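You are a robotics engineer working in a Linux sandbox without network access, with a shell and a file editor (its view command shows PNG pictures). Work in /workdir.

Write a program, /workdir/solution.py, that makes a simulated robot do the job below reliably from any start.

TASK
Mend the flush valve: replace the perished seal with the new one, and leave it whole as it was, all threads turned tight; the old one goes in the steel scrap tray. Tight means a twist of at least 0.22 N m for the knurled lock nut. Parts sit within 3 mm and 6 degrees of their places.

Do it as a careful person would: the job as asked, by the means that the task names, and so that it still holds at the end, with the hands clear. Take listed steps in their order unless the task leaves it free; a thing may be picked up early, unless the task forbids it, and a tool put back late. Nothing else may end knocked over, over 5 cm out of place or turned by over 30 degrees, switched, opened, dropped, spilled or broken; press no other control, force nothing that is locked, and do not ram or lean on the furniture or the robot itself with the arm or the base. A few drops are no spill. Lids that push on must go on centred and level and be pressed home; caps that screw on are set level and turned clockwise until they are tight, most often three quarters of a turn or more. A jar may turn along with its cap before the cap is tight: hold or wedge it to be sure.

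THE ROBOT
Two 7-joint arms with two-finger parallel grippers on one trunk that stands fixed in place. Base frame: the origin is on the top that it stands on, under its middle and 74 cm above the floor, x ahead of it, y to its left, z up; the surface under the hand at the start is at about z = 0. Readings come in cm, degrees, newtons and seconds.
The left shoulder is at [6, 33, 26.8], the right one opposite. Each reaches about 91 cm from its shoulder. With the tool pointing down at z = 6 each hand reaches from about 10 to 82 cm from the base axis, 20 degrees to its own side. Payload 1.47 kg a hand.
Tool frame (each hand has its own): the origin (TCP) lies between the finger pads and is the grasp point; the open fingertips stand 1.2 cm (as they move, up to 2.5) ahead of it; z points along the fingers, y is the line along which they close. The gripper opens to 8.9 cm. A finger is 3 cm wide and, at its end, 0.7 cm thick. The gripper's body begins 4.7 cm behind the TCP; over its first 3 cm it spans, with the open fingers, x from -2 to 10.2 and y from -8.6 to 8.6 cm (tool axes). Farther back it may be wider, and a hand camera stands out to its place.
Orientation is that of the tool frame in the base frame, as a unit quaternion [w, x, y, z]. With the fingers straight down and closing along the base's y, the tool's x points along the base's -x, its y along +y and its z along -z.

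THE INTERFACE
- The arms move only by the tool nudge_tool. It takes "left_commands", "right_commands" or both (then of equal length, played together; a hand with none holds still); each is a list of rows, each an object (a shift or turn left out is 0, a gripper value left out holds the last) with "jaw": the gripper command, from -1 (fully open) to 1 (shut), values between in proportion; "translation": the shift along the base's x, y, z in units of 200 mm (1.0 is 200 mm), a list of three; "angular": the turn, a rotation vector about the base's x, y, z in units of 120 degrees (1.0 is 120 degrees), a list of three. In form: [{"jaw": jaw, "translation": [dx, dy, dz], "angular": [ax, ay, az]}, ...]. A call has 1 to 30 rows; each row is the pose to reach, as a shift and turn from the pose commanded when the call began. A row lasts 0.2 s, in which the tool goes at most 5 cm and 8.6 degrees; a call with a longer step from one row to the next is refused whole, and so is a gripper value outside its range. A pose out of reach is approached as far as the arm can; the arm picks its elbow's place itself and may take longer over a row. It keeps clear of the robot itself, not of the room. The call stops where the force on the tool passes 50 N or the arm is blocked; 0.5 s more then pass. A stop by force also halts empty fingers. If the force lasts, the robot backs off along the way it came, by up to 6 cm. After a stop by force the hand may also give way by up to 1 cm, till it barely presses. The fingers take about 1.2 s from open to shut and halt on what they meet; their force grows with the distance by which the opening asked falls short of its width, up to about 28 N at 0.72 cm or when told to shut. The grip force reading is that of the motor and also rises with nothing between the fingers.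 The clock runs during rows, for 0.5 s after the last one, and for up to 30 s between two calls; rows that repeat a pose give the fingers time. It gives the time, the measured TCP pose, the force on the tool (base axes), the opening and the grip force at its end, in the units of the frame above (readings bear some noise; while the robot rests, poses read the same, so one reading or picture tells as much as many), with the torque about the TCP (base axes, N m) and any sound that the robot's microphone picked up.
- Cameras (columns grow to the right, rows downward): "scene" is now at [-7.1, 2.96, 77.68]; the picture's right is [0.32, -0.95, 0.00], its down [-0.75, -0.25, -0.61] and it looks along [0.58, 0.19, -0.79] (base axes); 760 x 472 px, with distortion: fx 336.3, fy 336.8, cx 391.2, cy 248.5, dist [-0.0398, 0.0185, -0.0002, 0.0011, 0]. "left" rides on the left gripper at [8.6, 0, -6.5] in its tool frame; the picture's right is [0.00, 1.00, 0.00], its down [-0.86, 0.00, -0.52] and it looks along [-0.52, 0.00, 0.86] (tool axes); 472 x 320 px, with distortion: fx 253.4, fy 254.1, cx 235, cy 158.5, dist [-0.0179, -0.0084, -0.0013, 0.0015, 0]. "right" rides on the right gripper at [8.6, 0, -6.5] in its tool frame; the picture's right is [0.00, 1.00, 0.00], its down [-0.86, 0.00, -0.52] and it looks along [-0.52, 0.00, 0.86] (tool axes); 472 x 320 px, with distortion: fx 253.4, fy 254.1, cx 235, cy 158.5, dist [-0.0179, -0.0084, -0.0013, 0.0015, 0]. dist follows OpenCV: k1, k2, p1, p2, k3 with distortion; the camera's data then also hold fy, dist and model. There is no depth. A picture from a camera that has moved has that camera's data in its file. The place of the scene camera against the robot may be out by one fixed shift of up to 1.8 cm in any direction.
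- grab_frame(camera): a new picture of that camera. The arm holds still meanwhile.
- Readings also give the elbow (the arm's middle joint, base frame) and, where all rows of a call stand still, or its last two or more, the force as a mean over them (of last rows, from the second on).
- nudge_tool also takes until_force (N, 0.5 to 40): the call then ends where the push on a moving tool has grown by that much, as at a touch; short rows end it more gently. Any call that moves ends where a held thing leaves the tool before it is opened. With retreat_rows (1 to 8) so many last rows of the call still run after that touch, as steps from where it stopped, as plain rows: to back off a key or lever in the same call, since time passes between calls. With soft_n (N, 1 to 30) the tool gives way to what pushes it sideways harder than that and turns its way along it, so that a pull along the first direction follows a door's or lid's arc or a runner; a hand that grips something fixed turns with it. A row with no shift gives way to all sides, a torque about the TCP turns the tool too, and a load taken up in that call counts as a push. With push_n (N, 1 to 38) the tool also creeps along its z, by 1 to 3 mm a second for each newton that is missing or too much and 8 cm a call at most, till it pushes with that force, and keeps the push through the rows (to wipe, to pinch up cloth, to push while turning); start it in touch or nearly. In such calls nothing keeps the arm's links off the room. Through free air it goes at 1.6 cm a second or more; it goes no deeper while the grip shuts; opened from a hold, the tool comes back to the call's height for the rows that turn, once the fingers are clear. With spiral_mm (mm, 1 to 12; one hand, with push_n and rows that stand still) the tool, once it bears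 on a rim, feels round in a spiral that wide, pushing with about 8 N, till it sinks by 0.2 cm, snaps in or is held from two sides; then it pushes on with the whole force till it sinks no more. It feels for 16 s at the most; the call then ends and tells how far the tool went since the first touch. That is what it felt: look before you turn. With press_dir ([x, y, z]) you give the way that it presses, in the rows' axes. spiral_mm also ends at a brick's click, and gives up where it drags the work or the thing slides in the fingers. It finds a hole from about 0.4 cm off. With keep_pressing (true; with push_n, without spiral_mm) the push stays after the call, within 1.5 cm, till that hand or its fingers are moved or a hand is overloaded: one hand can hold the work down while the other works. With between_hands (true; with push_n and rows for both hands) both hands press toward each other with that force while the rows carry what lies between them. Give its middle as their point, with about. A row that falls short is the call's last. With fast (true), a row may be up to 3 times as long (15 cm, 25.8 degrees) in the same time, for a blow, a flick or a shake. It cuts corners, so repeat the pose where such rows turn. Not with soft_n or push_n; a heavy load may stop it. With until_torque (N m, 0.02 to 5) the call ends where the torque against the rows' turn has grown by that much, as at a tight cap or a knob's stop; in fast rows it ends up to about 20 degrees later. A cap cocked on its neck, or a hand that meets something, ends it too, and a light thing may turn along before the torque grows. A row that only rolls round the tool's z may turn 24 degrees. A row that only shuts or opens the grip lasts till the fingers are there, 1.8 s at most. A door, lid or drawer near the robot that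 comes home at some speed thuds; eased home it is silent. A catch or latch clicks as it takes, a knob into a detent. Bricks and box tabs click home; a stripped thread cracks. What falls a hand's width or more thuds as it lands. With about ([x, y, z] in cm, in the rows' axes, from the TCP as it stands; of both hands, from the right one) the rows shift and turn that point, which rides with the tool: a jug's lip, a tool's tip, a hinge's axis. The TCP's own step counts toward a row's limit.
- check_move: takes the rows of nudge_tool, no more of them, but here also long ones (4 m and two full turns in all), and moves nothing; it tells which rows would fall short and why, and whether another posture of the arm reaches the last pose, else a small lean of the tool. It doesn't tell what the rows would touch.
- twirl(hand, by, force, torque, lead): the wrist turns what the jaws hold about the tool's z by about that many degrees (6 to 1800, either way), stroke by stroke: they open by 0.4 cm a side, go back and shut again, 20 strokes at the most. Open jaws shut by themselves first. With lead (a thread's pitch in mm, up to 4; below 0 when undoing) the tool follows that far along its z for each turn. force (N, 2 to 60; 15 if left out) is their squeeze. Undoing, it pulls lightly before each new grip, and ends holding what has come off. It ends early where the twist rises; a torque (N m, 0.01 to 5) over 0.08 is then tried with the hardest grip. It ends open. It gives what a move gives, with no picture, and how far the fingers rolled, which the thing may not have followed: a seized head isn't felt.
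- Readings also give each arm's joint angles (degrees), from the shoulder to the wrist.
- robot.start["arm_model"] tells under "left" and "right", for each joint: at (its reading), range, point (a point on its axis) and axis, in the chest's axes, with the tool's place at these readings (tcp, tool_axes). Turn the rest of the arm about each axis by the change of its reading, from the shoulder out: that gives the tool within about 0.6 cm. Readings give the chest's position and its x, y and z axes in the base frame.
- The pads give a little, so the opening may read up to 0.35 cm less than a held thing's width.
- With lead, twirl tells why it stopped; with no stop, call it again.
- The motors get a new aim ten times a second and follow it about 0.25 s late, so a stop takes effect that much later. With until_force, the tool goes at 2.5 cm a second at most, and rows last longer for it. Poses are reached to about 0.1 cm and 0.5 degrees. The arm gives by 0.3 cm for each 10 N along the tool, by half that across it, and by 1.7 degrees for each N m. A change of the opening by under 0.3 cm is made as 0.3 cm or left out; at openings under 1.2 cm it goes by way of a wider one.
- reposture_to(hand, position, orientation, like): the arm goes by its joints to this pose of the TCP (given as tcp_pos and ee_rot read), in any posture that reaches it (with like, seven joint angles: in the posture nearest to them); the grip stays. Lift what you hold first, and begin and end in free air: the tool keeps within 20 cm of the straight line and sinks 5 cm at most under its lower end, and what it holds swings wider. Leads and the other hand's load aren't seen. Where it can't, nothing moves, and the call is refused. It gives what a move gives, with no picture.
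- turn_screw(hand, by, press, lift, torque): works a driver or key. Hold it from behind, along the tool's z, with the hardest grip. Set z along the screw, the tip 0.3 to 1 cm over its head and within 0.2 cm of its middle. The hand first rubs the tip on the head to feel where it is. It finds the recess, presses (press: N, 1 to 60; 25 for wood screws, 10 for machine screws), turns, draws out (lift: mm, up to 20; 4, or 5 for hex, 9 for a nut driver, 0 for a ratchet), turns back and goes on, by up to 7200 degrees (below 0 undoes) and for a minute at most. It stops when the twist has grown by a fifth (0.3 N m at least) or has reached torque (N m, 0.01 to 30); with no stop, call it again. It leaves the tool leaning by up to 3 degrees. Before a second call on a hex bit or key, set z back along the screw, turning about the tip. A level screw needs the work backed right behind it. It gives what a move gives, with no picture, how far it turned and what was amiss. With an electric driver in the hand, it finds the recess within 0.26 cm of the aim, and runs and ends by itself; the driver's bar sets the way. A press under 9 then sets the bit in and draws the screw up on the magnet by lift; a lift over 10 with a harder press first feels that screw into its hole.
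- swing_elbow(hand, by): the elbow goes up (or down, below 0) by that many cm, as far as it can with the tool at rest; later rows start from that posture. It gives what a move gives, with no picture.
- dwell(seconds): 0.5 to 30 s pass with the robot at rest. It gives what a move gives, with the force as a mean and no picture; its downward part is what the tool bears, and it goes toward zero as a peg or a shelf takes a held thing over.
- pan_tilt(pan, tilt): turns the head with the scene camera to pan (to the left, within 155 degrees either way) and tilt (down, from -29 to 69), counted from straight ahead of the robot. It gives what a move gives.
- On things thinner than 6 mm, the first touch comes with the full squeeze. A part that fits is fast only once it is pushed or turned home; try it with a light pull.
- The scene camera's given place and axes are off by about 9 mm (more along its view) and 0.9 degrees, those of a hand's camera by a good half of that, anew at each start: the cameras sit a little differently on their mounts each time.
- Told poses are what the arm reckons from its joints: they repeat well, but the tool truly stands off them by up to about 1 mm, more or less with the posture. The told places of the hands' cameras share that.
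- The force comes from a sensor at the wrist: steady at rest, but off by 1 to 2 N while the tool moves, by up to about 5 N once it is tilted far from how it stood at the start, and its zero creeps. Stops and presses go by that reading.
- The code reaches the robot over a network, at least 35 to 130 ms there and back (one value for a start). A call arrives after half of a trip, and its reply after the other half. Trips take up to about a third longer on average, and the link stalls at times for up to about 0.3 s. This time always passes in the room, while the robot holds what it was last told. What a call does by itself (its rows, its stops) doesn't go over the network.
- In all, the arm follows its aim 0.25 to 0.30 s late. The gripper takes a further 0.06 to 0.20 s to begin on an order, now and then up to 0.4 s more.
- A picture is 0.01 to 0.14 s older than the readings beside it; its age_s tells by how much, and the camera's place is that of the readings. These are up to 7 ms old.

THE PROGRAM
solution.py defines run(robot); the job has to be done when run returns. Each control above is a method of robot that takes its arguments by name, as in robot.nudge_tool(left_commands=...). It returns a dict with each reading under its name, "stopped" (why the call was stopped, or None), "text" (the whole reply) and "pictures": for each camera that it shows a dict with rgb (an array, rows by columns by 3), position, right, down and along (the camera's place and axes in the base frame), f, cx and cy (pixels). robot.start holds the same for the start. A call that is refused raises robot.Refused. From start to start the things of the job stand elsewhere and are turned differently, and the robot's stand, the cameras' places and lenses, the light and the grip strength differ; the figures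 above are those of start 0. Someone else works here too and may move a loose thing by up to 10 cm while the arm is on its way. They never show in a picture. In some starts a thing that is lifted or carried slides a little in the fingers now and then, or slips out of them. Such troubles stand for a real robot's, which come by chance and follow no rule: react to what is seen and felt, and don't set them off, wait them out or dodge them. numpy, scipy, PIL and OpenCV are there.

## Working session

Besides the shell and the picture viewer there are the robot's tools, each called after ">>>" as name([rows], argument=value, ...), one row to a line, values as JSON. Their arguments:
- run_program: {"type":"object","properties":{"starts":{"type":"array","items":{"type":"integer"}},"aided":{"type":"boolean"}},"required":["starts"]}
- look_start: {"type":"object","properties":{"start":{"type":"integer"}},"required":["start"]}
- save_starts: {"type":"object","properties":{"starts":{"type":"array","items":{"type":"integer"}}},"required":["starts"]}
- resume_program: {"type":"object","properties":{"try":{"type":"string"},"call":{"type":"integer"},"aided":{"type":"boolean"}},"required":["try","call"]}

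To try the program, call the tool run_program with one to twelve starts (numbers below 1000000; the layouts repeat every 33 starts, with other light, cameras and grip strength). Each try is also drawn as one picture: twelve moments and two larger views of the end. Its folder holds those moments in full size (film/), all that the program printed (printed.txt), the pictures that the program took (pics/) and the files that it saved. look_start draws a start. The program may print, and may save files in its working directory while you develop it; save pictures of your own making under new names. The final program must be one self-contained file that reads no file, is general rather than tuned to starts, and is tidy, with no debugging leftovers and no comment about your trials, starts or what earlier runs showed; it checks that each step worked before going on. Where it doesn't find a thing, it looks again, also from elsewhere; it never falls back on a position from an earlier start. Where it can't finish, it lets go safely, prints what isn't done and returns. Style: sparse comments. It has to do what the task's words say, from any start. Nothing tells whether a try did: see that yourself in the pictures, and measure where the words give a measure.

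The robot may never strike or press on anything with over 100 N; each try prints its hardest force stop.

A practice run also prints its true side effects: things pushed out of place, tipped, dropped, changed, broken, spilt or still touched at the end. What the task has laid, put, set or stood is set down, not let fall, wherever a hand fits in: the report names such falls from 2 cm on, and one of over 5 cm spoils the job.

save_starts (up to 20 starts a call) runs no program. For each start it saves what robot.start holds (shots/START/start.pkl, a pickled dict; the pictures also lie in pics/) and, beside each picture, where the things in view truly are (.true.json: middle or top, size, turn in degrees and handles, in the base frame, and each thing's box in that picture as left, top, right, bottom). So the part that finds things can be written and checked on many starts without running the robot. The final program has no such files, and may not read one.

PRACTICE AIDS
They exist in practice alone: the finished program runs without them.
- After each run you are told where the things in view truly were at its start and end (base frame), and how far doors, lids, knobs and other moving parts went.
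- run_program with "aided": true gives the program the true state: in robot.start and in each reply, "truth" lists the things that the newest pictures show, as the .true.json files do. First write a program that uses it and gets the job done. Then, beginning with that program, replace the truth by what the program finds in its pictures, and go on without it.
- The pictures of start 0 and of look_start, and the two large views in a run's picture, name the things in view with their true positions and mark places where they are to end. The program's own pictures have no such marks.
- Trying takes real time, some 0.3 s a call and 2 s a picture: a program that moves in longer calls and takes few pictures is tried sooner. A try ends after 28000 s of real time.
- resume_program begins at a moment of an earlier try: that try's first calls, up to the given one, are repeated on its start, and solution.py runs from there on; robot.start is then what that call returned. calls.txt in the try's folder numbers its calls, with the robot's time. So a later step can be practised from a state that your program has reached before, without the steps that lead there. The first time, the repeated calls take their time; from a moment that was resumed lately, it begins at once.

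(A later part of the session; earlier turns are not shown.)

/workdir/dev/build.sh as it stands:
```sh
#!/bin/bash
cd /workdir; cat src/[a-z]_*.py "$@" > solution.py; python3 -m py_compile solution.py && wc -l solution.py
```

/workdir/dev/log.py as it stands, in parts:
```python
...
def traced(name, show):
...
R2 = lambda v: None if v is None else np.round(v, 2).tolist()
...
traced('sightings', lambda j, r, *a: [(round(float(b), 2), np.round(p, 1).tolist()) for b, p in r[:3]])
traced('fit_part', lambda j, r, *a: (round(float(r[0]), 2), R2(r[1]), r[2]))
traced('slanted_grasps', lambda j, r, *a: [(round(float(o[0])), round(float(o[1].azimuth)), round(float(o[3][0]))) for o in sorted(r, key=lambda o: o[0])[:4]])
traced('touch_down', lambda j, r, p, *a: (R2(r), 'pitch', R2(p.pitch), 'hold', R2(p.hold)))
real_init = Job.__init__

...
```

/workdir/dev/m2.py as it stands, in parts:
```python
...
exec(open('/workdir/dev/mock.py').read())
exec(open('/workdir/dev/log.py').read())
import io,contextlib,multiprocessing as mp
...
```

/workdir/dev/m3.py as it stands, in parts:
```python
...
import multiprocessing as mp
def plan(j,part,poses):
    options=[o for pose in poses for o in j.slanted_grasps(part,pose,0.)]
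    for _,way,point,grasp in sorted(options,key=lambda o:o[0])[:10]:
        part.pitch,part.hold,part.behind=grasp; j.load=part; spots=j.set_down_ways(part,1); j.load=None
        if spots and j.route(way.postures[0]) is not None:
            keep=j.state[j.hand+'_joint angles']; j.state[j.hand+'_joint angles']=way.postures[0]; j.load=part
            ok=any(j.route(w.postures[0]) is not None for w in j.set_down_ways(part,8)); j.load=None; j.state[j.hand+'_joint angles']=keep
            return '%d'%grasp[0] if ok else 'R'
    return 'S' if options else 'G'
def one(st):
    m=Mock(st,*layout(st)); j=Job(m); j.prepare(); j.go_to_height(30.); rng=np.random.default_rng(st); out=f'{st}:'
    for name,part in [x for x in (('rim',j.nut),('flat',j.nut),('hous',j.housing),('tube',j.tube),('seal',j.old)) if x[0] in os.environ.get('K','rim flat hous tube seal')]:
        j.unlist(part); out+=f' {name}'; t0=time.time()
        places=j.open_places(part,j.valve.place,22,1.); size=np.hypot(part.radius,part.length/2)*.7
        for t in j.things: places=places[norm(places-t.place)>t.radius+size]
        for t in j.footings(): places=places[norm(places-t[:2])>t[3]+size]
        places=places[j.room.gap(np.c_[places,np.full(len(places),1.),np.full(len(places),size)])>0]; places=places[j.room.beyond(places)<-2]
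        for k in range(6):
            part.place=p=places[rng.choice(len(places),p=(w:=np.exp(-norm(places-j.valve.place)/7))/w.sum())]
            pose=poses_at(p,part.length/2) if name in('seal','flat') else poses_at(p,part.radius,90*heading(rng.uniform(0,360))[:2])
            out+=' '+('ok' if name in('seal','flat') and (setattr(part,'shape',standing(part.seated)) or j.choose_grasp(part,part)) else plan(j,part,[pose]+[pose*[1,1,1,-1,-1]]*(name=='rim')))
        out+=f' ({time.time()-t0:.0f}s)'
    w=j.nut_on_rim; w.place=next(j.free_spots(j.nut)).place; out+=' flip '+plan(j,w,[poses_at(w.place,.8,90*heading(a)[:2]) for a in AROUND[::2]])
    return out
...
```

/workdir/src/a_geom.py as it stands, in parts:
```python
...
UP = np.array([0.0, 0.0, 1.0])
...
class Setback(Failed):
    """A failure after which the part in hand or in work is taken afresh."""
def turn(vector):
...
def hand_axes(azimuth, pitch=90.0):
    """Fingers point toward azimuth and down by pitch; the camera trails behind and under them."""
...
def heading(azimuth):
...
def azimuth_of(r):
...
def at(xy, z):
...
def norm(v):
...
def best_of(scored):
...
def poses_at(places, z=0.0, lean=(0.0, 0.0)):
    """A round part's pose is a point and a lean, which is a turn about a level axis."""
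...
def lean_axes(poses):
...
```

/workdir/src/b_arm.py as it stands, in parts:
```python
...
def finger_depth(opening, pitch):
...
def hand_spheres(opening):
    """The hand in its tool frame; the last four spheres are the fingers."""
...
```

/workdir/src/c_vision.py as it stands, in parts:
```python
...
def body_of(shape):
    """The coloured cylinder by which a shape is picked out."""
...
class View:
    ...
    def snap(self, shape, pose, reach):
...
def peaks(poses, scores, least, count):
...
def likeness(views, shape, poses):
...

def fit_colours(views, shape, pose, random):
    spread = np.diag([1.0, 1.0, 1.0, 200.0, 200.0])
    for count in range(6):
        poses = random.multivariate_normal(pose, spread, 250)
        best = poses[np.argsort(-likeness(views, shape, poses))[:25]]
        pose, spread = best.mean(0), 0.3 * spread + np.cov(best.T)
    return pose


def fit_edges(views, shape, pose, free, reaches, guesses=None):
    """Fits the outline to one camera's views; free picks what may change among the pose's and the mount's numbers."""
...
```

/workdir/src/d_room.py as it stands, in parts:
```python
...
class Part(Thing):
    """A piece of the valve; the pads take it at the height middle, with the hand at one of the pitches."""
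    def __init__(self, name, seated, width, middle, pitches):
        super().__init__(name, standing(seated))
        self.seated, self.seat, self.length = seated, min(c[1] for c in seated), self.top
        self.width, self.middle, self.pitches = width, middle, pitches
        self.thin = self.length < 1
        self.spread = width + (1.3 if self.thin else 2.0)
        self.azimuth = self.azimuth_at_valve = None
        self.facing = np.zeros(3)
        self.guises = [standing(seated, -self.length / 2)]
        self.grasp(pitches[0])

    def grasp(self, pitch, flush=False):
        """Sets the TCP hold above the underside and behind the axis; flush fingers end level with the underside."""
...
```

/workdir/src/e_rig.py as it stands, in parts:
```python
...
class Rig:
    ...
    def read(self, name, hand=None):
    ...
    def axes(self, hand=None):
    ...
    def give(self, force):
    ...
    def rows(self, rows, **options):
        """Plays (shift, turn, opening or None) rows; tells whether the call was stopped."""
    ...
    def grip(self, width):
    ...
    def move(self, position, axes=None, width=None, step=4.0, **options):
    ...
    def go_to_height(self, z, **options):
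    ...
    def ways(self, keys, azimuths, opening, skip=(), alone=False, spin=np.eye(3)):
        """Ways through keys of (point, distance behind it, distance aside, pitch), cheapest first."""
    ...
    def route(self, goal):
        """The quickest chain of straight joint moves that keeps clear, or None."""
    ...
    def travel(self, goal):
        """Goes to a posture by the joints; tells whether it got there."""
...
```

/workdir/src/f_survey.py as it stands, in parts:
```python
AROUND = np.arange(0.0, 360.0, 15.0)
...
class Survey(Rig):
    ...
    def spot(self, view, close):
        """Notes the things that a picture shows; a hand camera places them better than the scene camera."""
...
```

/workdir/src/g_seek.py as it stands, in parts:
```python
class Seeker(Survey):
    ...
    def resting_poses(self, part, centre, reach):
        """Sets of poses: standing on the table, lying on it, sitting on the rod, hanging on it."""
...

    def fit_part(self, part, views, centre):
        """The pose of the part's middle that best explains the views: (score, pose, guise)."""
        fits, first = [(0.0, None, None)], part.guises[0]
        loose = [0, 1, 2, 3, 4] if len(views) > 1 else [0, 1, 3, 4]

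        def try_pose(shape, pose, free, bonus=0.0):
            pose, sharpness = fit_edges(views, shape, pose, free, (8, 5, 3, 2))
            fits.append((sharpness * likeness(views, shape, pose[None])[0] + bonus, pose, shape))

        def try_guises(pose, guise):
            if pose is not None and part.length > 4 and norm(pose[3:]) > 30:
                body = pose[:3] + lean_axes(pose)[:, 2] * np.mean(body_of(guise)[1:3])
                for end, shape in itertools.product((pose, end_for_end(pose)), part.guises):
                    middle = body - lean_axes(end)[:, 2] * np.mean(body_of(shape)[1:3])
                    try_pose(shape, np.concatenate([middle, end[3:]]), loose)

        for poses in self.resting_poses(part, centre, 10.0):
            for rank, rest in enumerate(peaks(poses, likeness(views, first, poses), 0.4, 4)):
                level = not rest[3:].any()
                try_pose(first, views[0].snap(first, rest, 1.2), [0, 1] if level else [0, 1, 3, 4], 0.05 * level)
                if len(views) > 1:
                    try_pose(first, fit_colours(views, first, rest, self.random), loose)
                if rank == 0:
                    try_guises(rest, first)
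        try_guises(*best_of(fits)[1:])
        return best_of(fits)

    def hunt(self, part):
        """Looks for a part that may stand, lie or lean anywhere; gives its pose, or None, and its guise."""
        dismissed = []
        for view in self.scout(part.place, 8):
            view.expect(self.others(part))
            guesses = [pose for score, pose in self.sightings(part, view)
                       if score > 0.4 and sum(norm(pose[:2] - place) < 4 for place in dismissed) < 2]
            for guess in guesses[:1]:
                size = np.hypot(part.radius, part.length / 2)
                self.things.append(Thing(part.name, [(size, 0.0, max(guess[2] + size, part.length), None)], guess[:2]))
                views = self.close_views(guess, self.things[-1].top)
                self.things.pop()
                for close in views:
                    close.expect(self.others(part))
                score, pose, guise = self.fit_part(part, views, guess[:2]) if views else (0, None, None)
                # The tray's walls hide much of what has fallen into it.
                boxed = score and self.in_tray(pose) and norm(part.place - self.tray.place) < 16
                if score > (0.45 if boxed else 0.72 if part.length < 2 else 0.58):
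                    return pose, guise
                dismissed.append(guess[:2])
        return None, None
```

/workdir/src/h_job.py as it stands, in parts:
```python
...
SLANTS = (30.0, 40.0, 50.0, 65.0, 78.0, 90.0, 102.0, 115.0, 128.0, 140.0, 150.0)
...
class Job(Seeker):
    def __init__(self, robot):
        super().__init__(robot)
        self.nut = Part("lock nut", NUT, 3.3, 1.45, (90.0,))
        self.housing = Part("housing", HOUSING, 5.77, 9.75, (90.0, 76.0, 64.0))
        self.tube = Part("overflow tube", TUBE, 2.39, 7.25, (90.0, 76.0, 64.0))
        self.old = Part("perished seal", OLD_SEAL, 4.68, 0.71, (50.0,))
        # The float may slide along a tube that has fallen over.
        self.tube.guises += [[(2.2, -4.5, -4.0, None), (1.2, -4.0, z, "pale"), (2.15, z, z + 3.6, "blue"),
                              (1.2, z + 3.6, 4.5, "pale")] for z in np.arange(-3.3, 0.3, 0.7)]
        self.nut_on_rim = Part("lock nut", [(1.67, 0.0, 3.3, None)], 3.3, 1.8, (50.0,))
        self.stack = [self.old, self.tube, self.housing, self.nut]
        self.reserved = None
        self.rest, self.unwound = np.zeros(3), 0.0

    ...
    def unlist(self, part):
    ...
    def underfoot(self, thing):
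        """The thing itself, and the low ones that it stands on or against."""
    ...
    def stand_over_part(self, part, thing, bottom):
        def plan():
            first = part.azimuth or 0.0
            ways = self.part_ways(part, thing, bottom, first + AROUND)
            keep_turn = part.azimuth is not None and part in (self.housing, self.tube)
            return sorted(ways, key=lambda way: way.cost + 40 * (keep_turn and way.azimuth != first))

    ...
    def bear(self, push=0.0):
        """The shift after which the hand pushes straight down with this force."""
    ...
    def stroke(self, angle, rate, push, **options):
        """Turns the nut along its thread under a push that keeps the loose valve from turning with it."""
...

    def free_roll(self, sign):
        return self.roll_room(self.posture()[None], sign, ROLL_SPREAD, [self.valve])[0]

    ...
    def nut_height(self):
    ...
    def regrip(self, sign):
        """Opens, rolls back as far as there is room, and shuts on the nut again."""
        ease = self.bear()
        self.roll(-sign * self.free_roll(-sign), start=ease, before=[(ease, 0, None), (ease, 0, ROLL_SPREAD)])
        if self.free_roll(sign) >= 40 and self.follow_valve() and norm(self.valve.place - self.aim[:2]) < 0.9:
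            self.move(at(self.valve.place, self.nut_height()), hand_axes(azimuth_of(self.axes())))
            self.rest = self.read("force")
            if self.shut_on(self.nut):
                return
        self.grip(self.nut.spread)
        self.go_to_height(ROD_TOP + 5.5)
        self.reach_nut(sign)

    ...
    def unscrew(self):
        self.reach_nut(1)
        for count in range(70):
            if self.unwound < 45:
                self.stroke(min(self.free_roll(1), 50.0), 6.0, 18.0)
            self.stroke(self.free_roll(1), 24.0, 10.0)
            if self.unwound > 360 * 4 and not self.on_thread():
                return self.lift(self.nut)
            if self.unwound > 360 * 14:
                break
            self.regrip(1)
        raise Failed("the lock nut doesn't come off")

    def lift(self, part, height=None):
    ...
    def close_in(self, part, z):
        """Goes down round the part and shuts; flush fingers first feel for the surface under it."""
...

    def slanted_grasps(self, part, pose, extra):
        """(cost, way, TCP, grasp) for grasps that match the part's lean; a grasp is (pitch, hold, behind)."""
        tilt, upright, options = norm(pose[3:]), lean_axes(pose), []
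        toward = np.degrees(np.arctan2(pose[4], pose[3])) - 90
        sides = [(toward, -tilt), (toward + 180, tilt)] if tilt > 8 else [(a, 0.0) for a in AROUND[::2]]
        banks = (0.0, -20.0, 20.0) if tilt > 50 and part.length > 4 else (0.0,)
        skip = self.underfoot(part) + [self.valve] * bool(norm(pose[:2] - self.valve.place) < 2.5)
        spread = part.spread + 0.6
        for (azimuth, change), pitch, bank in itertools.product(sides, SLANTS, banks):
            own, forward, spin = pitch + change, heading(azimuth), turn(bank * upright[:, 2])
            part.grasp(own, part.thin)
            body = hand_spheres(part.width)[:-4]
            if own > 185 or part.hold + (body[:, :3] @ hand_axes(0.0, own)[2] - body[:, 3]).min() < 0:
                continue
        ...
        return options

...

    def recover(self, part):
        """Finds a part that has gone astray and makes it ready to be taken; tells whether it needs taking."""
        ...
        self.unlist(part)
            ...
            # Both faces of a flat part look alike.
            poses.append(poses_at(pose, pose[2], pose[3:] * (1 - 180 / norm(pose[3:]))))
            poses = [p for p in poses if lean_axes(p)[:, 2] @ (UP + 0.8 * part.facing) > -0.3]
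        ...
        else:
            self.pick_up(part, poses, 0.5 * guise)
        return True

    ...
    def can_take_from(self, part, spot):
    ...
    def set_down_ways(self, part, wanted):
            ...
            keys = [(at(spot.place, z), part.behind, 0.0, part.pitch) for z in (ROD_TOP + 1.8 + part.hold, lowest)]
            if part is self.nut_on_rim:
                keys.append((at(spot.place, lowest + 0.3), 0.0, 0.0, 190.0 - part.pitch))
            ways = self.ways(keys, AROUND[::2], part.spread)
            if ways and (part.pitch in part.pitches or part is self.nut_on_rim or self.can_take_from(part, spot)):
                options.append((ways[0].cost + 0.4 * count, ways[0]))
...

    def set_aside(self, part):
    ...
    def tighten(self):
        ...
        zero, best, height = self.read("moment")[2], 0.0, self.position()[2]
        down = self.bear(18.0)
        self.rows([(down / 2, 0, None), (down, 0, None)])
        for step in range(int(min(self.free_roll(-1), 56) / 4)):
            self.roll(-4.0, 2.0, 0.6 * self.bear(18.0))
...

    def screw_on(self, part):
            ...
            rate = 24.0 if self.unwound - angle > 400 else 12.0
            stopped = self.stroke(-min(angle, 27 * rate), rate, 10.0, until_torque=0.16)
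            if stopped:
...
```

View /tmp/a.png

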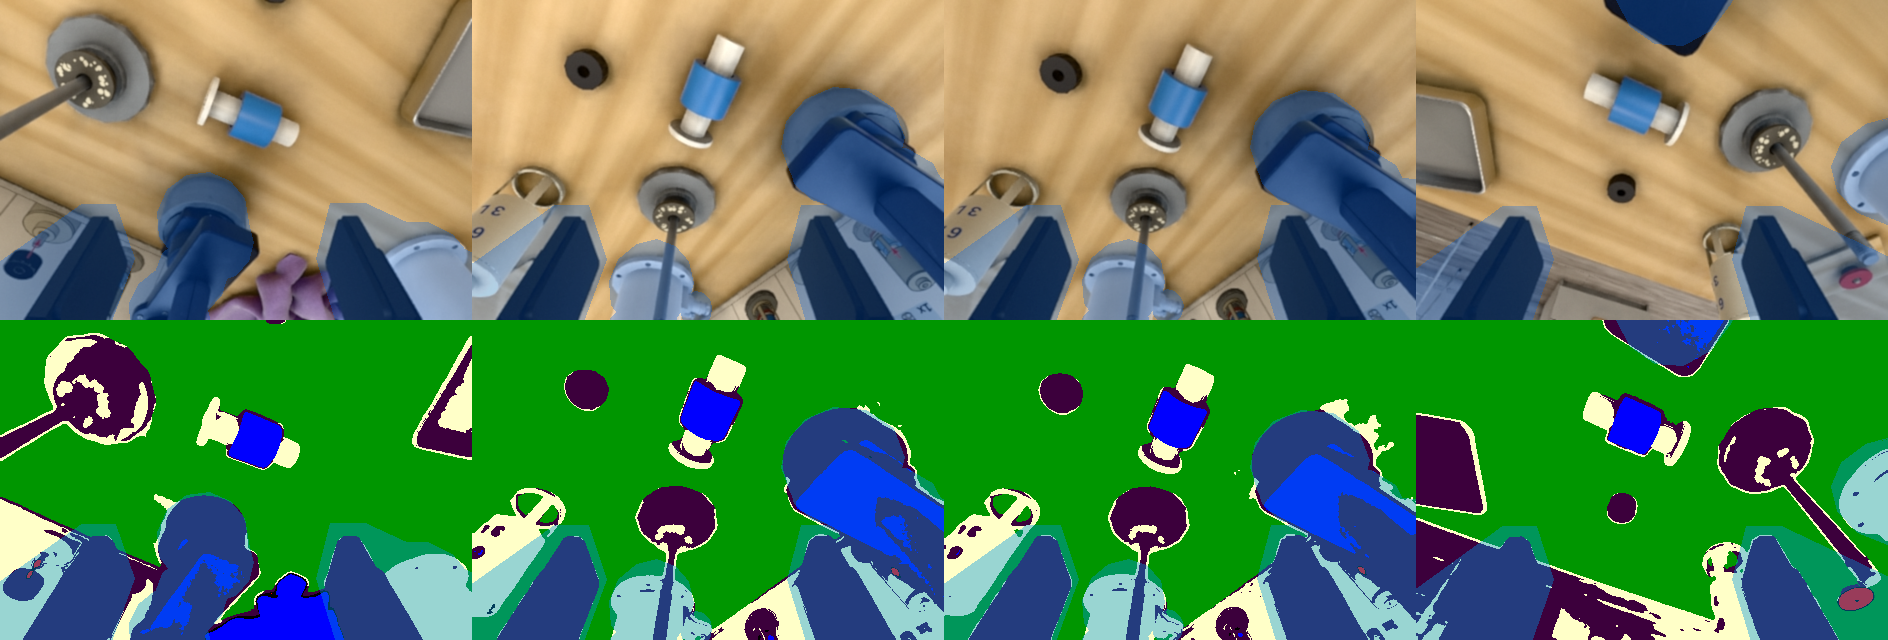

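```bash
cd /workdir && python3 - <<'E'
s=open('src/g_seek.py').read()
a=s.index('    def fit_part('); b=s.index('    def hunt(')
s=s[:a]+'''    def fit_part(self, part, views, centre):
        """The pose of the part's middle that best explains the views: (score, pose, guise)."""
        first, trials, fits = part.guises[0], [], [(0.0, None, None)]
        for poses in self.resting_poses(part, centre, 10.0):
            for rank, rest in enumerate(peaks(poses, likeness(views, first, poses), 0.4, 4)):
                level = not rest[3:].any()
                trials.append((first, views[0].snap(first, rest, 1.2), [0, 1] if level else [0, 1, 3, 4]))
                starts = [(first, rest)] if level or rank or part.length < 4 else variants(part.guises, rest)
                if len(views) > 1:
                    trials += [(shape, fit_colours(views, shape, pose, self.random), [0, 1, 2, 3, 4])
                               for shape, pose in starts]
                else:
                    trials += [(shape, pose, [0, 1, 3, 4]) for shape, pose in starts[1:]]
        for shape, pose, free in trials:
            pose, sharpness = fit_edges(views, shape, pose, free, (8, 5, 3, 2))
            fits.append((sharpness * likeness(views, shape, pose[None])[0] + 0.05 * (len(free) == 2), pose, shape))
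        return best_of(fits)

'''+s[b:]
open('src/g_seek.py','w').write(s)
s=open('src/c_vision.py').read()
s=s.replace('''def fit_colours(''','''def variants(guises, pose):
    """Each guise with either end first, its body where the first guise has it in this pose."""
    offsets = [np.mean(body_of(shape)[1:3]) for shape in guises]
    body = pose[:3] + offsets[0] * lean_axes(pose)[:, 2]
    return [(shape, np.concatenate([body - offset * lean_axes(end)[:, 2], end[3:]]))
            for end in (pose, end_for_end(pose)) for shape, offset in zip(guises, offsets)]


def fit_colours(''')
open('src/c_vision.py','w').write(s)
E
OMP_NUM_THREADS=1 python3 dev/t1.py
```

```text
runs/028_start16 98 hous 2 0.86 [57.14  7.85  2.9  70.3  54.71] [57.2  7.9  2.9] body [-2.3  5.5] 3.3s
runs/028_start16 129 tube 2 0.9 [ 68.56  27.43   1.99 -39.73  86.07] [68.6 27.4  2. ] body [-1.2  2.4] 6.9s
runs/028_start16 137 tube 2 0.89 [ 68.51  27.4    1.89 -38.58  86.33] [68.6 27.4  2. ] body [-1.2  2.4] 6.0s
runs/028_start16 152 tube 2 0.9 [ 68.64  27.38   2.18 -42.28  85.83] [68.6 27.4  2. ] body [-1.2  2.4] 6.2s
runs/028_start16 160 tube 2 0.91 [ 68.6   27.39   2.03 -40.49  85.84] [68.6 27.4  2. ] body [-1.2  2.4] 6.4s
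runs/028_start2 115 hous 2 0.85 [63.66 26.04  2.97 -6.93 91.12] [63.7 26.   2.9] body [-2.3  5.5] 3.0s
runs/028_start2 149 tube 2 0.93 [65.33 26.38  2.2   5.02 91.21] [65.3 26.4  1.9] body [-4.  -0.4] 7.5s
runs/028_start3 140 hous 2 0.88 [ 17.16   5.58   2.9   58.49 -69.7 ] [17.2  5.6  2.9] body [-2.3  5.5] 3.1s
runs/028_start3 171 tube 2 0.81 [13.83  1.76  2.32 96.5   9.24] [13.8  2.   2. ] body [-1.9  1.7] 6.9s
runs/028_start3 186 tube 2 0.94 [13.8   2.27  2.07 94.03  9.85] [13.9  2.3  2. ] body [-1.9  1.7] 6.4s
runs/028_start7 189 tube 2 0.9 [ 15.77 -40.2    2.09 -88.74  27.37] [ 15.8 -40.1   2. ] body [-3.3  0.3] 6.2s
runs/028_start7 226 tube 2 0.85 [ 15.76 -40.18   2.05 -88.01  27.1 ] [ 15.8 -40.1   2. ] body [-3.3  0.3] 6.6s
runs/028_start7 260 tube 2 0.84 [ 15.75 -40.17   2.06 -87.82  27.33] [ 15.8 -40.1   2. ] body [-3.3  0.3] 6.3s
runs/028_start7 291 tube 2 0.84 [ 15.76 -40.16   1.99 -87.91  27.45] [ 15.8 -40.1   2. ] body [-3.3  0.3] 6.2s
runs/028_start7 324 tube 2 0.85 [ 15.74 -40.18   2.04 -88.01  27.31] [ 15.8 -40.1   2. ] body [-3.3  0.3] 6.1s
```

```bash
cd /workdir && python3 - <<'E'
def sub(f,a,b):
    s=open(f).read(); assert s.count(a)==1,(f,a,s.count(a)); open(f,'w').write(s.replace(a,b))
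s=open('src/h_job.py').read()
a=s.index('    def slanted_grasps('); b=s.index('    def recover(')
s=s[:a]+'''    def slanted_grasps(self, part, pose, floor):
        """Yields (cost, way, TCP, held): held is a copy of the part with the grasp set for standing it up, or a
        stand-in for the part as it lies. The fingers stay above the part's own height floor."""
        tilt, upright = norm(pose[3:]), lean_axes(pose)
        toward = np.degrees(np.arctan2(pose[4], pose[3])) - 90
        sides = [(toward, -tilt), (toward + 180, tilt)] if tilt > 8 else [(a, 0.0) for a in AROUND[::2]]
        banks = (0.0, -20.0, 20.0) if tilt > 50 else (0.0,)
        skip = self.underfoot(part) + [self.valve] * bool(norm(pose[:2] - self.valve.place) < 2.5)
        spread, body = part.spread + 0.6, hand_spheres(part.width)[:-4]
        for (azimuth, change), pitch, bank in itertools.product(sides, SLANTS, banks):
            held, forward, spin = copy.copy(part), heading(azimuth), turn(bank * upright[:, 2])
            held.grasp(pitch + change, part.thin)
            hold = max(held.hold, floor + finger_depth(part.width, held.pitch)) if floor else held.hold
            point = pose[:3] + spin @ upright @ ((hold - part.length / 2) * UP - held.behind * forward)
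            lowest = finger_depth(part.width, pitch) + spread / 2 * np.sin(np.radians(abs(bank))) - 0.02 * abs(bank)
            point[2] = max(point[2], lowest + 0.15 * (not part.thin))
            keys = [(at(point, z), 0.0, 0.0, pitch) for z in (point[2] + 16.0, point[2])]
            for way in self.ways(keys, [azimuth], spread, skip, spin=spin)[:1]:
                cost, offset = way.cost + 0.12 * abs(pitch - 90) + 0.5 * abs(bank), (point - pose[:3]) @ spin
                held.hold, held.behind = offset @ upright[:, 2] + part.length / 2, -offset @ upright @ forward
                held.onward = 190.0 - held.pitch if part is self.nut_on_rim else None
                if held.pitch < 190 and hold + (body[:, :3] @ hand_axes(0.0, held.pitch)[2] - body[:, 3]).min() > 0:
                    yield cost + 0.12 * abs(held.pitch - 90), way, point, held
                if abs(tilt - 90) < 15 and part is not self.nut_on_rim:
                    size = np.hypot(part.radius, part.length / 2)
                    lying = Part(part.name, [(size, 0.0, 2 * part.radius, None)], part.width, part.radius, (pitch,))
                    lying.hold, lying.behind = part.radius + offset[2], -offset @ forward
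                    lying.onward = 140.0 if change < 0 else 60.0
                    yield cost + 100, way, point, lying

    def pick_up(self, part, poses, floor=0.0):
        """Takes a part that lies, leans or stands in a tight place, so that it can be stood on a free spot."""
        options = sorted((o for pose in poses for o in self.slanted_grasps(part, pose, floor)), key=lambda o: o[0])
        for cost, way, point, held in [o for o in options if o[0] < 100][:10] + [o for o in options if o[0] >= 100][:6]:
            self.load = held
            spots = self.set_down_ways(held, 1)
            self.load = None
            if not (spots and self.travel(way.postures[0])):
                continue
            self.grip(part.spread + 0.6)
            self.go_to_height(point[2] + 2 * part.radius + 4)
            if not self.close_in(held, point[2]):
                raise Setback(f"the {part.name} can't be gripped")
            if held.seated is part.seated:
                vars(part).update(vars(held), azimuth=part.azimuth_at_valve)
                return self.lift(part, point[2] + 16.0)
            self.lift(held, point[2] + 16.0)
            self.set_aside(held)
            self.unlist(held)
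            part.place = held.place
            raise Setback(f"the {part.name} had to be laid where there is more room")
        raise Setback(f"the {part.name} lies where the hand can't take it")

'''+s[b:]
open('src/h_job.py','w').write(s)
sub('src/h_job.py',"poses.append(poses_at(pose, pose[2], pose[3:] * (1 - 180 / norm(pose[3:]))))","poses.append(end_for_end(pose))")
sub('src/h_job.py',"self.pick_up(part, poses, 0.5 * guise)","self.pick_up(part, poses, body_of(guise)[2] + part.length / 2 + 0.3 if part is self.tube else 0.0)")
sub('src/h_job.py','''            if part is self.nut_on_rim:
                keys.append((at(spot.place, lowest + 0.3), 0.0, 0.0, 190.0 - part.pitch))
''','''            if part.onward:
                keys.append((at(spot.place, lowest + 0.3), part.behind, 0.0, part.onward))
''')
sub('src/h_job.py',"(part.pitch in part.pitches or part is self.nut_on_rim or self.can_take_from(part, spot))","(part.onward or part.pitch in part.pitches or self.can_take_from(part, spot))")
sub('src/c_vision.py','''        self.azimuth = self.azimuth_at_valve = None
''','''        self.azimuth = self.azimuth_at_valve = self.onward = None
''')
sub('dev/log.py',"traced('slanted_grasps', lambda j, r, *a: [(round(float(o[0])), round(float(o[1].azimuth)), round(float(o[3][0]))) for o in sorted(r, key=lambda o: o[0])[:4]])\n","")
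sub('dev/log.py',"(round(float(r[0]), 2), R2(r[1]), r[2]))","(round(float(r[0]), 2), R2(r[1]), r[2] and R2(body_of(r[2])[1])))")
s=open('dev/m3.py').read()
a=s.index('def plan('); b=s.index('def one(')
s=s[:a]+'''def plan(j,part,poses):
    options=sorted((o for pose in poses for o in j.slanted_grasps(part,pose,0.)),key=lambda o:o[0])
    for cost,way,point,held in [o for o in options if o[0] < 100][:10] + [o for o in options if o[0] >= 100][:6]:
        j.load=held; spots=j.set_down_ways(held,1); j.load=None
        if spots and j.route(way.postures[0]) is not None:
            keep=j.state[j.hand+'_joint angles']; j.state[j.hand+'_joint angles']=way.postures[0]; j.load=held
            ws=[w for w in j.set_down_ways(held,8)]; ok=next((w for w in ws if j.route(w.postures[0]) is not None),None); j.load=None; j.state[j.hand+'_joint angles']=keep
            if ok and cost>=100 and not getattr(j,'again',0):
                p,r=j.arms[j.hand].pose(ok.postures[0]); part.place=p[:2]+held.behind*heading(ok.azimuth)[:2]; j.again=1
                lean=turn((ok.azimuth-way.azimuth)*UP)[:2,:2]; res=plan(j,part,[poses_at(part.place,q[2],lean@q[3:]) for q in poses]); j.again=0
                return 'm>'+res
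            return ('m' if cost>=100 else '')+'%d'%held.pitch if ok else 'R'
    return 'S' if options else 'G'
'''+s[b:]
open('dev/m3.py','w').write(s)
E
K="rim hous tube" timeout 570 python3 dev/m3.py 0 1 3 4 7 13 16 22
```

```text
Traceback (most recent call last):
  File "<stdin>", line 68, in <module>
  File "<stdin>", line 2, in sub
AssertionError: ('src/c_vision.py', '        self.azimuth = self.azimuth_at_valve = None\n', 0)
multiprocessing.pool.RemoteTraceback: 
"""
Traceback (most recent call last):
  File "/workdir/dev/m3.py", line 25, in one
    out+=' '+('ok' if name in('seal','flat') and (setattr(part,'shape',standing(part.seated)) or j.choose_grasp(part,part)) else plan(j,part,[pose]+[pose*[1,1,1,-1,-1]]*(name=='rim')))
                                                                                                                                 ~~~~^^^^^^^^^^^^^^^^^^^^^^^^^^^^^^^^^^^^^^^^^^^^^^^^^^
  File "/workdir/dev/m3.py", line 8, in plan
    part.pitch,part.hold,part.behind=grasp; j.load=part; spots=j.set_down_ways(part,1); j.load=None
    ^^^^^^^^^^^^^^^^^^^^^^^^^^^^^^^^
TypeError: cannot unpack non-iterable Part object
"""

The above exception was the direct cause of the following exception:

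Traceback (most recent call last):
  File "/workdir/dev/m3.py", line 31, in <module>
    for r in p.imap(one,[int(a) for a in sys.argv[1:]] or STARTS): print(r,flush=True)
             ~~~~~~^^^^^^^^^^^^^^^^^^^^^^^^^^^^^^^^^^^^^^^^^^^^^^
TypeError: cannot unpack non-iterable Part object
```

```bash
cd /workdir && python3 - <<'E'
def sub(f,a,b):
    s=open(f).read(); assert s.count(a)==1,(f,a,s.count(a)); open(f,'w').write(s.replace(a,b))
sub('src/d_room.py','''        self.azimuth = self.azimuth_at_valve = None
''','''        self.azimuth = self.azimuth_at_valve = self.onward = None
''')
sub('dev/log.py',"traced('slanted_grasps', lambda j, r, *a: [(round(float(o[0])), round(float(o[1].azimuth)), round(float(o[3][0]))) for o in sorted(r, key=lambda o: o[0])[:4]])\n","")
sub('dev/log.py',"(round(float(r[0]), 2), R2(r[1]), r[2]))","(round(float(r[0]), 2), R2(r[1]), r[2] and R2(body_of(r[2])[1])))")
s=open('dev/m3.py').read()
a=s.index('def plan('); b=s.index('def one(')
s=s[:a]+'''def plan(j,part,poses):
    options=sorted((o for pose in poses for o in j.slanted_grasps(part,pose,0.)),key=lambda o:o[0])
    for cost,way,point,held in [o for o in options if o[0] < 100][:10] + [o for o in options if o[0] >= 100][:6]:
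        j.load=held; spots=j.set_down_ways(held,1); j.load=None
        if spots and j.route(way.postures[0]) is not None:
            keep=j.state[j.hand+'_joint angles']; j.state[j.hand+'_joint angles']=way.postures[0]; j.load=held
            ws=[w for w in j.set_down_ways(held,8)]; ok=next((w for w in ws if j.route(w.postures[0]) is not None),None); j.load=None; j.state[j.hand+'_joint angles']=keep
            if ok and cost>=100 and not getattr(j,'again',0):
                p,r=j.arms[j.hand].pose(ok.postures[0]); part.place=p[:2]+held.behind*heading(ok.azimuth)[:2]; j.again=1
                lean=turn((ok.azimuth-way.azimuth)*UP)[:2,:2]; res=plan(j,part,[poses_at(part.place,q[2],lean@q[3:]) for q in poses]); j.again=0
                return 'm>'+res
            return ('m' if cost>=100 else '')+'%d'%held.pitch if ok else 'R'
    return 'S' if options else 'G'
'''+s[b:]
open('dev/m3.py','w').write(s)
E
K="rim hous tube" timeout 570 python3 dev/m3.py 0 1 3 4 7 13 16 22
```

```text
0: rim m>140 140 140 m>m90 140 m>140 (12s) hous 180 180 12 12 180 12 (21s) tube 180 180 168 168 180 180 (19s) flip 50
1: rim m>140 m>140 140 G 140 m>140 (26s) hous 168 12 12 180 12 155 (27s) tube 180 180 m>140 G m>140 155 (23s) flip 140
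3: rim 140 140 m>50 m>140 G 140 (15s) hous G 168 12 12 12 12 (19s) tube 180 m>140 m>140 180 140 155 (27s) flip 50
4: rim G 140 140 140 G G (12s) hous 12 180 12 12 180 180 (31s) tube 155 180 m>25 180 G 180 (31s) flip 140
7: rim 140 140 140 140 50 m>140 (40s) hous 180 25 m>180 180 m>180 180 (39s) tube 140 m>60 168 180 G m>60 (33s) flip 140
13: rim m>140 m>140 G G 140 50 (27s) hous m>168 25 m>180 140 168 25 (30s) tube m>180 180 m>180 m>180 38 m>180 (47s) flip 50
16: rim 50 50 50 140 60 140 (13s) hous 180 12 180 180 180 180 (27s) tube 25 168 25 140 180 m>180 (28s) flip 50
22: rim 140 140 60 60 G G (10s) hous 12 180 180 12 180 38 (22s) tube 38 24 38 60 155 168 (24s) flip 50
```

```bash
cd /workdir && python3 - <<'E'
def sub(f,a,b):
    s=open(f).read(); assert s.count(a)==1,(f,a,s.count(a)); open(f,'w').write(s.replace(a,b))
sub('src/h_job.py','''    def free_roll(self, sign):''','''    def long_stroke(self, angle, rate, **options):
        """The sideways force after the first bit of the turn shows how far off centre the pads hold the nut."""
        first, forward = np.sign(angle) * min(abs(angle), 72.0), heading(azimuth_of(self.axes()))
        if self.stroke(first, rate, 10.0, **options):
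            return True
        sweep = forward - turn(first * UP) @ forward
        self.off_centre += np.clip(0.6 * self.bear(10.0) @ sweep / max(sweep @ sweep, 1.0), -0.08, 0.08)
        self.off_centre = np.clip(self.off_centre, -0.25, 0.25)
        return abs(angle - first) > 5 and self.stroke(angle - first, rate, 10.0, **options)

    def free_roll(self, sign):''')
sub('src/h_job.py',"self.rest, self.unwound = np.zeros(3), 0.0","self.rest, self.unwound, self.off_centre = np.zeros(3), 0.0, 0.0")
sub('src/h_job.py','''            self.move(at(self.valve.place, self.nut_height()), hand_axes(azimuth_of(self.axes())))
''','''            azimuth = azimuth_of(self.axes())
            self.move(at(self.valve.place, self.nut_height()) + self.off_centre * heading(azimuth), hand_axes(azimuth))
''')
sub('src/h_job.py',"self.stroke(self.free_roll(1), 24.0, 10.0)","self.long_stroke(self.free_roll(1), 24.0)")
sub('src/h_job.py',"self.stroke(-min(angle, 27 * rate), rate, 10.0, until_torque=0.16)","self.long_stroke(-angle, rate, until_torque=0.16)")
sub('dev/log.py',"real_init = Job.__init__","traced('long_stroke', lambda j, r, *a: R2(j.off_centre))\nreal_init = Job.__init__")
E
dev/build.sh dev/log.py; OMP_NUM_THREADS=1 python3 dev/m2.py 0 7
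```

```text
2094 solution.py
0 OK l calls 257 sim 378.8 real 31 {'table': (0.1, 105), 'edge': (-4.4, 8)}
7 OK r Trying again: the lock nut isn't tight | Stopped: the lock nut isn't tight | Not done: screw the lock nut on tight | calls 5616 sim 5677.7 real 487 {'mast': (1.2, 164), 'table': (0.1, 169)}
```

```bash
cd /workdir && grep -v TRUE /tmp/m/7/log.txt | grep -n "screw_on" | sed -n '1,42p' | cut -c1-150
```

```text
344:276 t=382.4 screw_on.stand_over.enter.travel R p[3.00 -19.40 21.60] az-120 F[0.0 0.0 0.0] Mz0.000 w3.30 q[82 -81 13 167 13 94 25]
345:277 t=382.5 screw_on.stand_over.locate.look right
347:278 t=383.3 cpu=0.4 screw_on.thread_on.move R p[3.00 -19.40 21.10] az-120 F[0.0 0.0 0.0] Mz0.000 w3.30
348:279 t=384.1 screw_on.thread_on.move R p[3.01 -19.40 20.60] az-120 F[0.0 0.0 0.0] Mz0.000 w3.30
349:280 t=386.5 screw_on.thread_on.<genexpr>.lower.go_to_height.move R p[3.01 -19.40 18.00] az-120 F[0.0 0.0 0.2] Mz0.000 w3.30
350:281 t=387.3 screw_on.thread_on.<genexpr>.lower.go_to_height.move R p[3.01 -19.40 17.78] az-120 F[0.0 0.0 4.5] Mz0.000 w3.30 >> force
351:282 t=388.9 screw_on.long_stroke.stroke.roll R p[3.04 -19.46 17.48] az-170 F[0.0 0.0 8.6] Mz0.000 w3.30
353:283 t=391.5 screw_on.regrip.roll R p[2.99 -19.37 17.88] az-20 F[0.0 0.0 0.0] Mz0.000 w4.70
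354:284 t=391.6 screw_on.regrip.follow_valve.locate.look right
356:285 t=392.4 screw_on.regrip.move R p[2.79 -19.32 18.00] az-20 F[0.0 0.0 0.0] Mz0.000 w4.70
357:286 t=393.6 screw_on.regrip.shut_on.grip R p[2.79 -19.32 18.00] az-20 F[0.0 0.0 0.0] Mz0.000 w3.30
358:287 t=395.2 screw_on.long_stroke.stroke.roll R p[2.81 -19.45 17.46] az-92 F[0.0 0.0 8.1] Mz0.000 w3.30
359:288 t=397.0 screw_on.long_stroke.stroke.roll R p[2.82 -19.47 17.33] az-170 F[0.0 0.0 9.7] Mz0.000 w3.30
361:289 t=399.6 screw_on.regrip.roll R p[2.77 -19.36 17.77] az-20 F[0.0 0.0 0.0] Mz0.000 w4.70
362:290 t=399.7 screw_on.regrip.follow_valve.locate.look right
364:291 t=400.5 screw_on.regrip.move R p[2.79 -19.31 17.93] az-20 F[0.0 0.0 0.0] Mz0.000 w4.70
365:292 t=401.6 screw_on.regrip.shut_on.grip R p[2.79 -19.31 17.93] az-20 F[0.0 0.0 0.0] Mz0.000 w3.30
366:293 t=403.2 screw_on.long_stroke.stroke.roll R p[2.81 -19.44 17.39] az-92 F[0.0 0.0 8.1] Mz0.000 w3.30
367:294 t=405.0 screw_on.long_stroke.stroke.roll R p[2.82 -19.46 17.26] az-170 F[0.0 0.0 9.7] Mz0.000 w3.30
369:295 t=407.6 screw_on.regrip.roll R p[2.76 -19.35 17.70] az-20 F[0.0 0.0 0.0] Mz0.000 w4.70
370:296 t=407.7 screw_on.regrip.follow_valve.locate.look right
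372:297 t=408.5 screw_on.regrip.move R p[2.78 -19.30 17.86] az-20 F[0.0 0.0 0.0] Mz0.000 w4.70
373:298 t=409.7 screw_on.regrip.shut_on.grip R p[2.78 -19.30 17.86] az-20 F[0.0 0.0 0.0] Mz0.000 w3.30
374:299 t=411.3 screw_on.long_stroke.stroke.roll R p[2.81 -19.43 17.32] az-92 F[0.0 0.0 8.1] Mz0.000 w3.30
375:300 t=413.1 screw_on.long_stroke.stroke.roll R p[2.82 -19.45 17.19] az-170 F[0.0 0.0 9.7] Mz0.000 w3.30
377:301 t=415.7 screw_on.regrip.roll R p[2.76 -19.34 17.63] az-20 F[0.0 0.0 0.0] Mz0.000 w4.70
378:302 t=415.8 screw_on.regrip.follow_valve.locate.look right
380:303 t=416.6 screw_on.regrip.move R p[2.78 -19.29 17.79] az-20 F[0.0 0.0 0.0] Mz0.000 w4.70
381:304 t=417.7 screw_on.regrip.shut_on.grip R p[2.78 -19.29 17.79] az-20 F[0.0 0.0 0.0] Mz0.000 w3.30
382:305 t=419.3 screw_on.long_stroke.stroke.roll R p[2.80 -19.42 17.25] az-92 F[0.0 0.0 8.1] Mz0.000 w3.30
383:306 t=421.1 screw_on.long_stroke.stroke.roll R p[2.81 -19.44 17.12] az-170 F[0.0 0.0 9.7] Mz0.000 w3.30
385:307 t=423.7 screw_on.regrip.roll R p[2.76 -19.33 17.57] az-20 F[0.0 0.0 0.0] Mz0.000 w4.70
386:308 t=423.8 screw_on.regrip.follow_valve.locate.look right
388:309 t=424.6 screw_on.regrip.move R p[2.78 -19.28 17.72] az-20 F[0.0 0.0 0.0] Mz0.000 w4.70
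389:310 t=425.8 screw_on.regrip.shut_on.grip R p[2.78 -19.28 17.72] az-20 F[0.0 0.0 0.0] Mz0.000 w3.30
390:311 t=427.4 screw_on.long_stroke.stroke.roll R p[2.80 -19.41 17.18] az-92 F[0.0 0.0 8.1] Mz0.000 w3.30
391:312 t=429.2 screw_on.long_stroke.stroke.roll R p[2.81 -19.43 17.05] az-170 F[0.0 0.0 9.7] Mz0.000 w3.30
393:313 t=431.8 screw_on.regrip.roll R p[2.76 -19.32 17.50] az-20 F[0.0 0.0 0.0] Mz0.000 w4.70
394:314 t=431.9 screw_on.regrip.follow_valve.locate.look right
396:315 t=432.7 screw_on.regrip.move R p[2.78 -19.27 17.65] az-20 F[0.0 0.0 0.0] Mz0.000 w4.70
397:316 t=433.8 screw_on.regrip.shut_on.grip R p[2.78 -19.27 17.65] az-20 F[0.0 0.0 0.0] Mz0.000 w3.30
398:317 t=435.4 screw_on.long_stroke.stroke.roll R p[2.80 -19.40 17.11] az-92 F[0.0 0.0 8.1] Mz0.000 w3.30
```

```bash
cd /workdir && grep -v TRUE /tmp/m/7/log.txt | grep "screw_on" | grep -v "look\|shut_on" | sed -n '56,76p' | cut -c1-150; grep -n "torque" dev/mock.py | cut -c1-260
```

```text
357 t=489.7 screw_on.regrip.move R p[2.80 -19.22 17.17] az-19 F[0.0 0.0 0.0] Mz0.000 w4.70
359 t=493.0 screw_on.long_stroke.stroke.roll R p[2.82 -19.35 16.62] az-91 F[0.0 0.0 8.1] Mz0.000 w3.30
360 t=495.4 screw_on.long_stroke.stroke.roll R p[2.83 -19.37 16.49] az-169 F[0.0 0.0 9.7] Mz0.000 w3.30
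361 t=498.0 screw_on.regrip.roll R p[2.77 -19.26 16.94] az-19 F[0.0 0.0 0.0] Mz0.000 w4.70
363 t=498.9 screw_on.regrip.move R p[2.81 -19.21 17.10] az-19 F[0.0 0.0 0.0] Mz0.000 w4.70
365 t=502.3 screw_on.long_stroke.stroke.roll R p[2.83 -19.35 16.56] az-91 F[0.0 0.0 8.1] Mz0.000 w3.30
366 t=504.7 screw_on.long_stroke.stroke.roll R p[2.84 -19.37 16.42] az-169 F[0.0 0.0 9.7] Mz0.000 w3.30
367 t=507.3 screw_on.regrip.roll R p[2.78 -19.25 16.87] az-19 F[0.0 0.0 0.0] Mz0.000 w4.70
369 t=508.2 screw_on.regrip.move R p[2.81 -19.20 17.03] az-19 F[0.0 0.0 0.0] Mz0.000 w4.70
371 t=511.6 screw_on.long_stroke.stroke.roll R p[2.83 -19.34 16.49] az-91 F[0.0 0.0 8.1] Mz0.000 w3.30
372 t=513.0 screw_on.long_stroke.stroke.roll R p[2.84 -19.36 16.38] az-107 F[0.0 0.0 9.7] Mz0.169 w3.30 >> torque
373 t=515.0 screw_on.regrip.roll R p[2.79 -19.23 16.87] az-17 F[0.0 0.0 0.0] Mz0.000 w4.70
375 t=515.9 screw_on.regrip.move R p[2.77 -19.33 17.10] az-17 F[0.0 0.0 0.0] Mz0.000 w4.70
377 t=518.0 screw_on.tighten R p[2.80 -19.57 16.19] az-17 F[0.0 0.0 14.6] Mz0.169 w3.30
378 t=519.4 screw_on.regrip.roll R p[2.76 -19.36 16.92] az-17 F[0.0 0.0 0.0] Mz0.000 w4.70
380 t=520.3 screw_on.regrip.move R p[2.76 -19.32 17.10] az-17 F[0.0 0.0 0.0] Mz0.000 w4.70
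382 t=522.3 screw_on.long_stroke.stroke.roll R p[2.76 -19.39 16.84] az-17 F[0.0 0.0 4.1] Mz0.169 w3.30 >> torque
383 t=523.7 screw_on.regrip.roll R p[2.76 -19.33 17.05] az-17 F[0.0 0.0 0.0] Mz0.000 w4.70
385 t=524.6 screw_on.regrip.move R p[2.76 -19.32 17.10] az-17 F[0.0 0.0 0.0] Mz0.000 w4.70
387 t=526.7 screw_on.tighten R p[2.80 -19.57 16.19] az-17 F[0.0 0.0 14.6] Mz0.169 w3.30
388 t=528.1 screw_on.regrip.roll R p[2.76 -19.36 16.93] az-17 F[0.0 0.0 0.0] Mz0.000 w4.70
123:    def nudge_tool(s,left_commands=None,right_commands=None,until_force=None,until_torque=None,**k):
132:            for u in np.linspace(0,1,(int(norm(d-d0)/0.1) if until_force and s.held else int(norm(a-a0)/6) if until_torque else 0)+2)[1:]:
135:                if until_torque and s.mz>until_torque: stop='torque'
```

```bash
cd /workdir && python3 - <<'E'
def sub(f,a,b):
    s=open(f).read(); assert s.count(a)==1,(f,a,s.count(a)); open(f,'w').write(s.replace(a,b))
sub('src/h_job.py','''        down = self.bear(18.0)
        self.rows([(down / 2, 0, None), (down, 0, None)])
        for step in range(int(min(self.free_roll(-1), 56) / 4)):''','''        down, room = self.bear(18.0), self.free_roll(-1)
        self.rows([(down / 2, 0, None), (down, 0, None)])
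        for step in range(int(min(room, 56) / 4)):''')
sub('src/h_job.py','''        sweep = forward - turn(first * UP) @ forward
        self.off_centre += np.clip(0.6 * self.bear(10.0) @ sweep / max(sweep @ sweep, 1.0), -0.08, 0.08)
''','''        sweep, yielded = forward - turn(first * UP) @ forward, self.give(at(self.read("force") - self.rest, 0))
        self.off_centre += np.clip(0.6 * yielded @ sweep / max(sweep @ sweep, 1.0), -0.08, 0.08)
''')
E
dev/build.sh dev/log.py; OMP_NUM_THREADS=1 timeout 200 python3 dev/m2.py 7 13
```

```text
2094 solution.py
7 OK r calls 403 sim 542.3 real 52 {'mast': (1.2, 164), 'table': (0.1, 169)}
13 OK r calls 425 sim 548.2 real 47 {'table': (0.1, 183), 'box0': (0.6, 16)}
```

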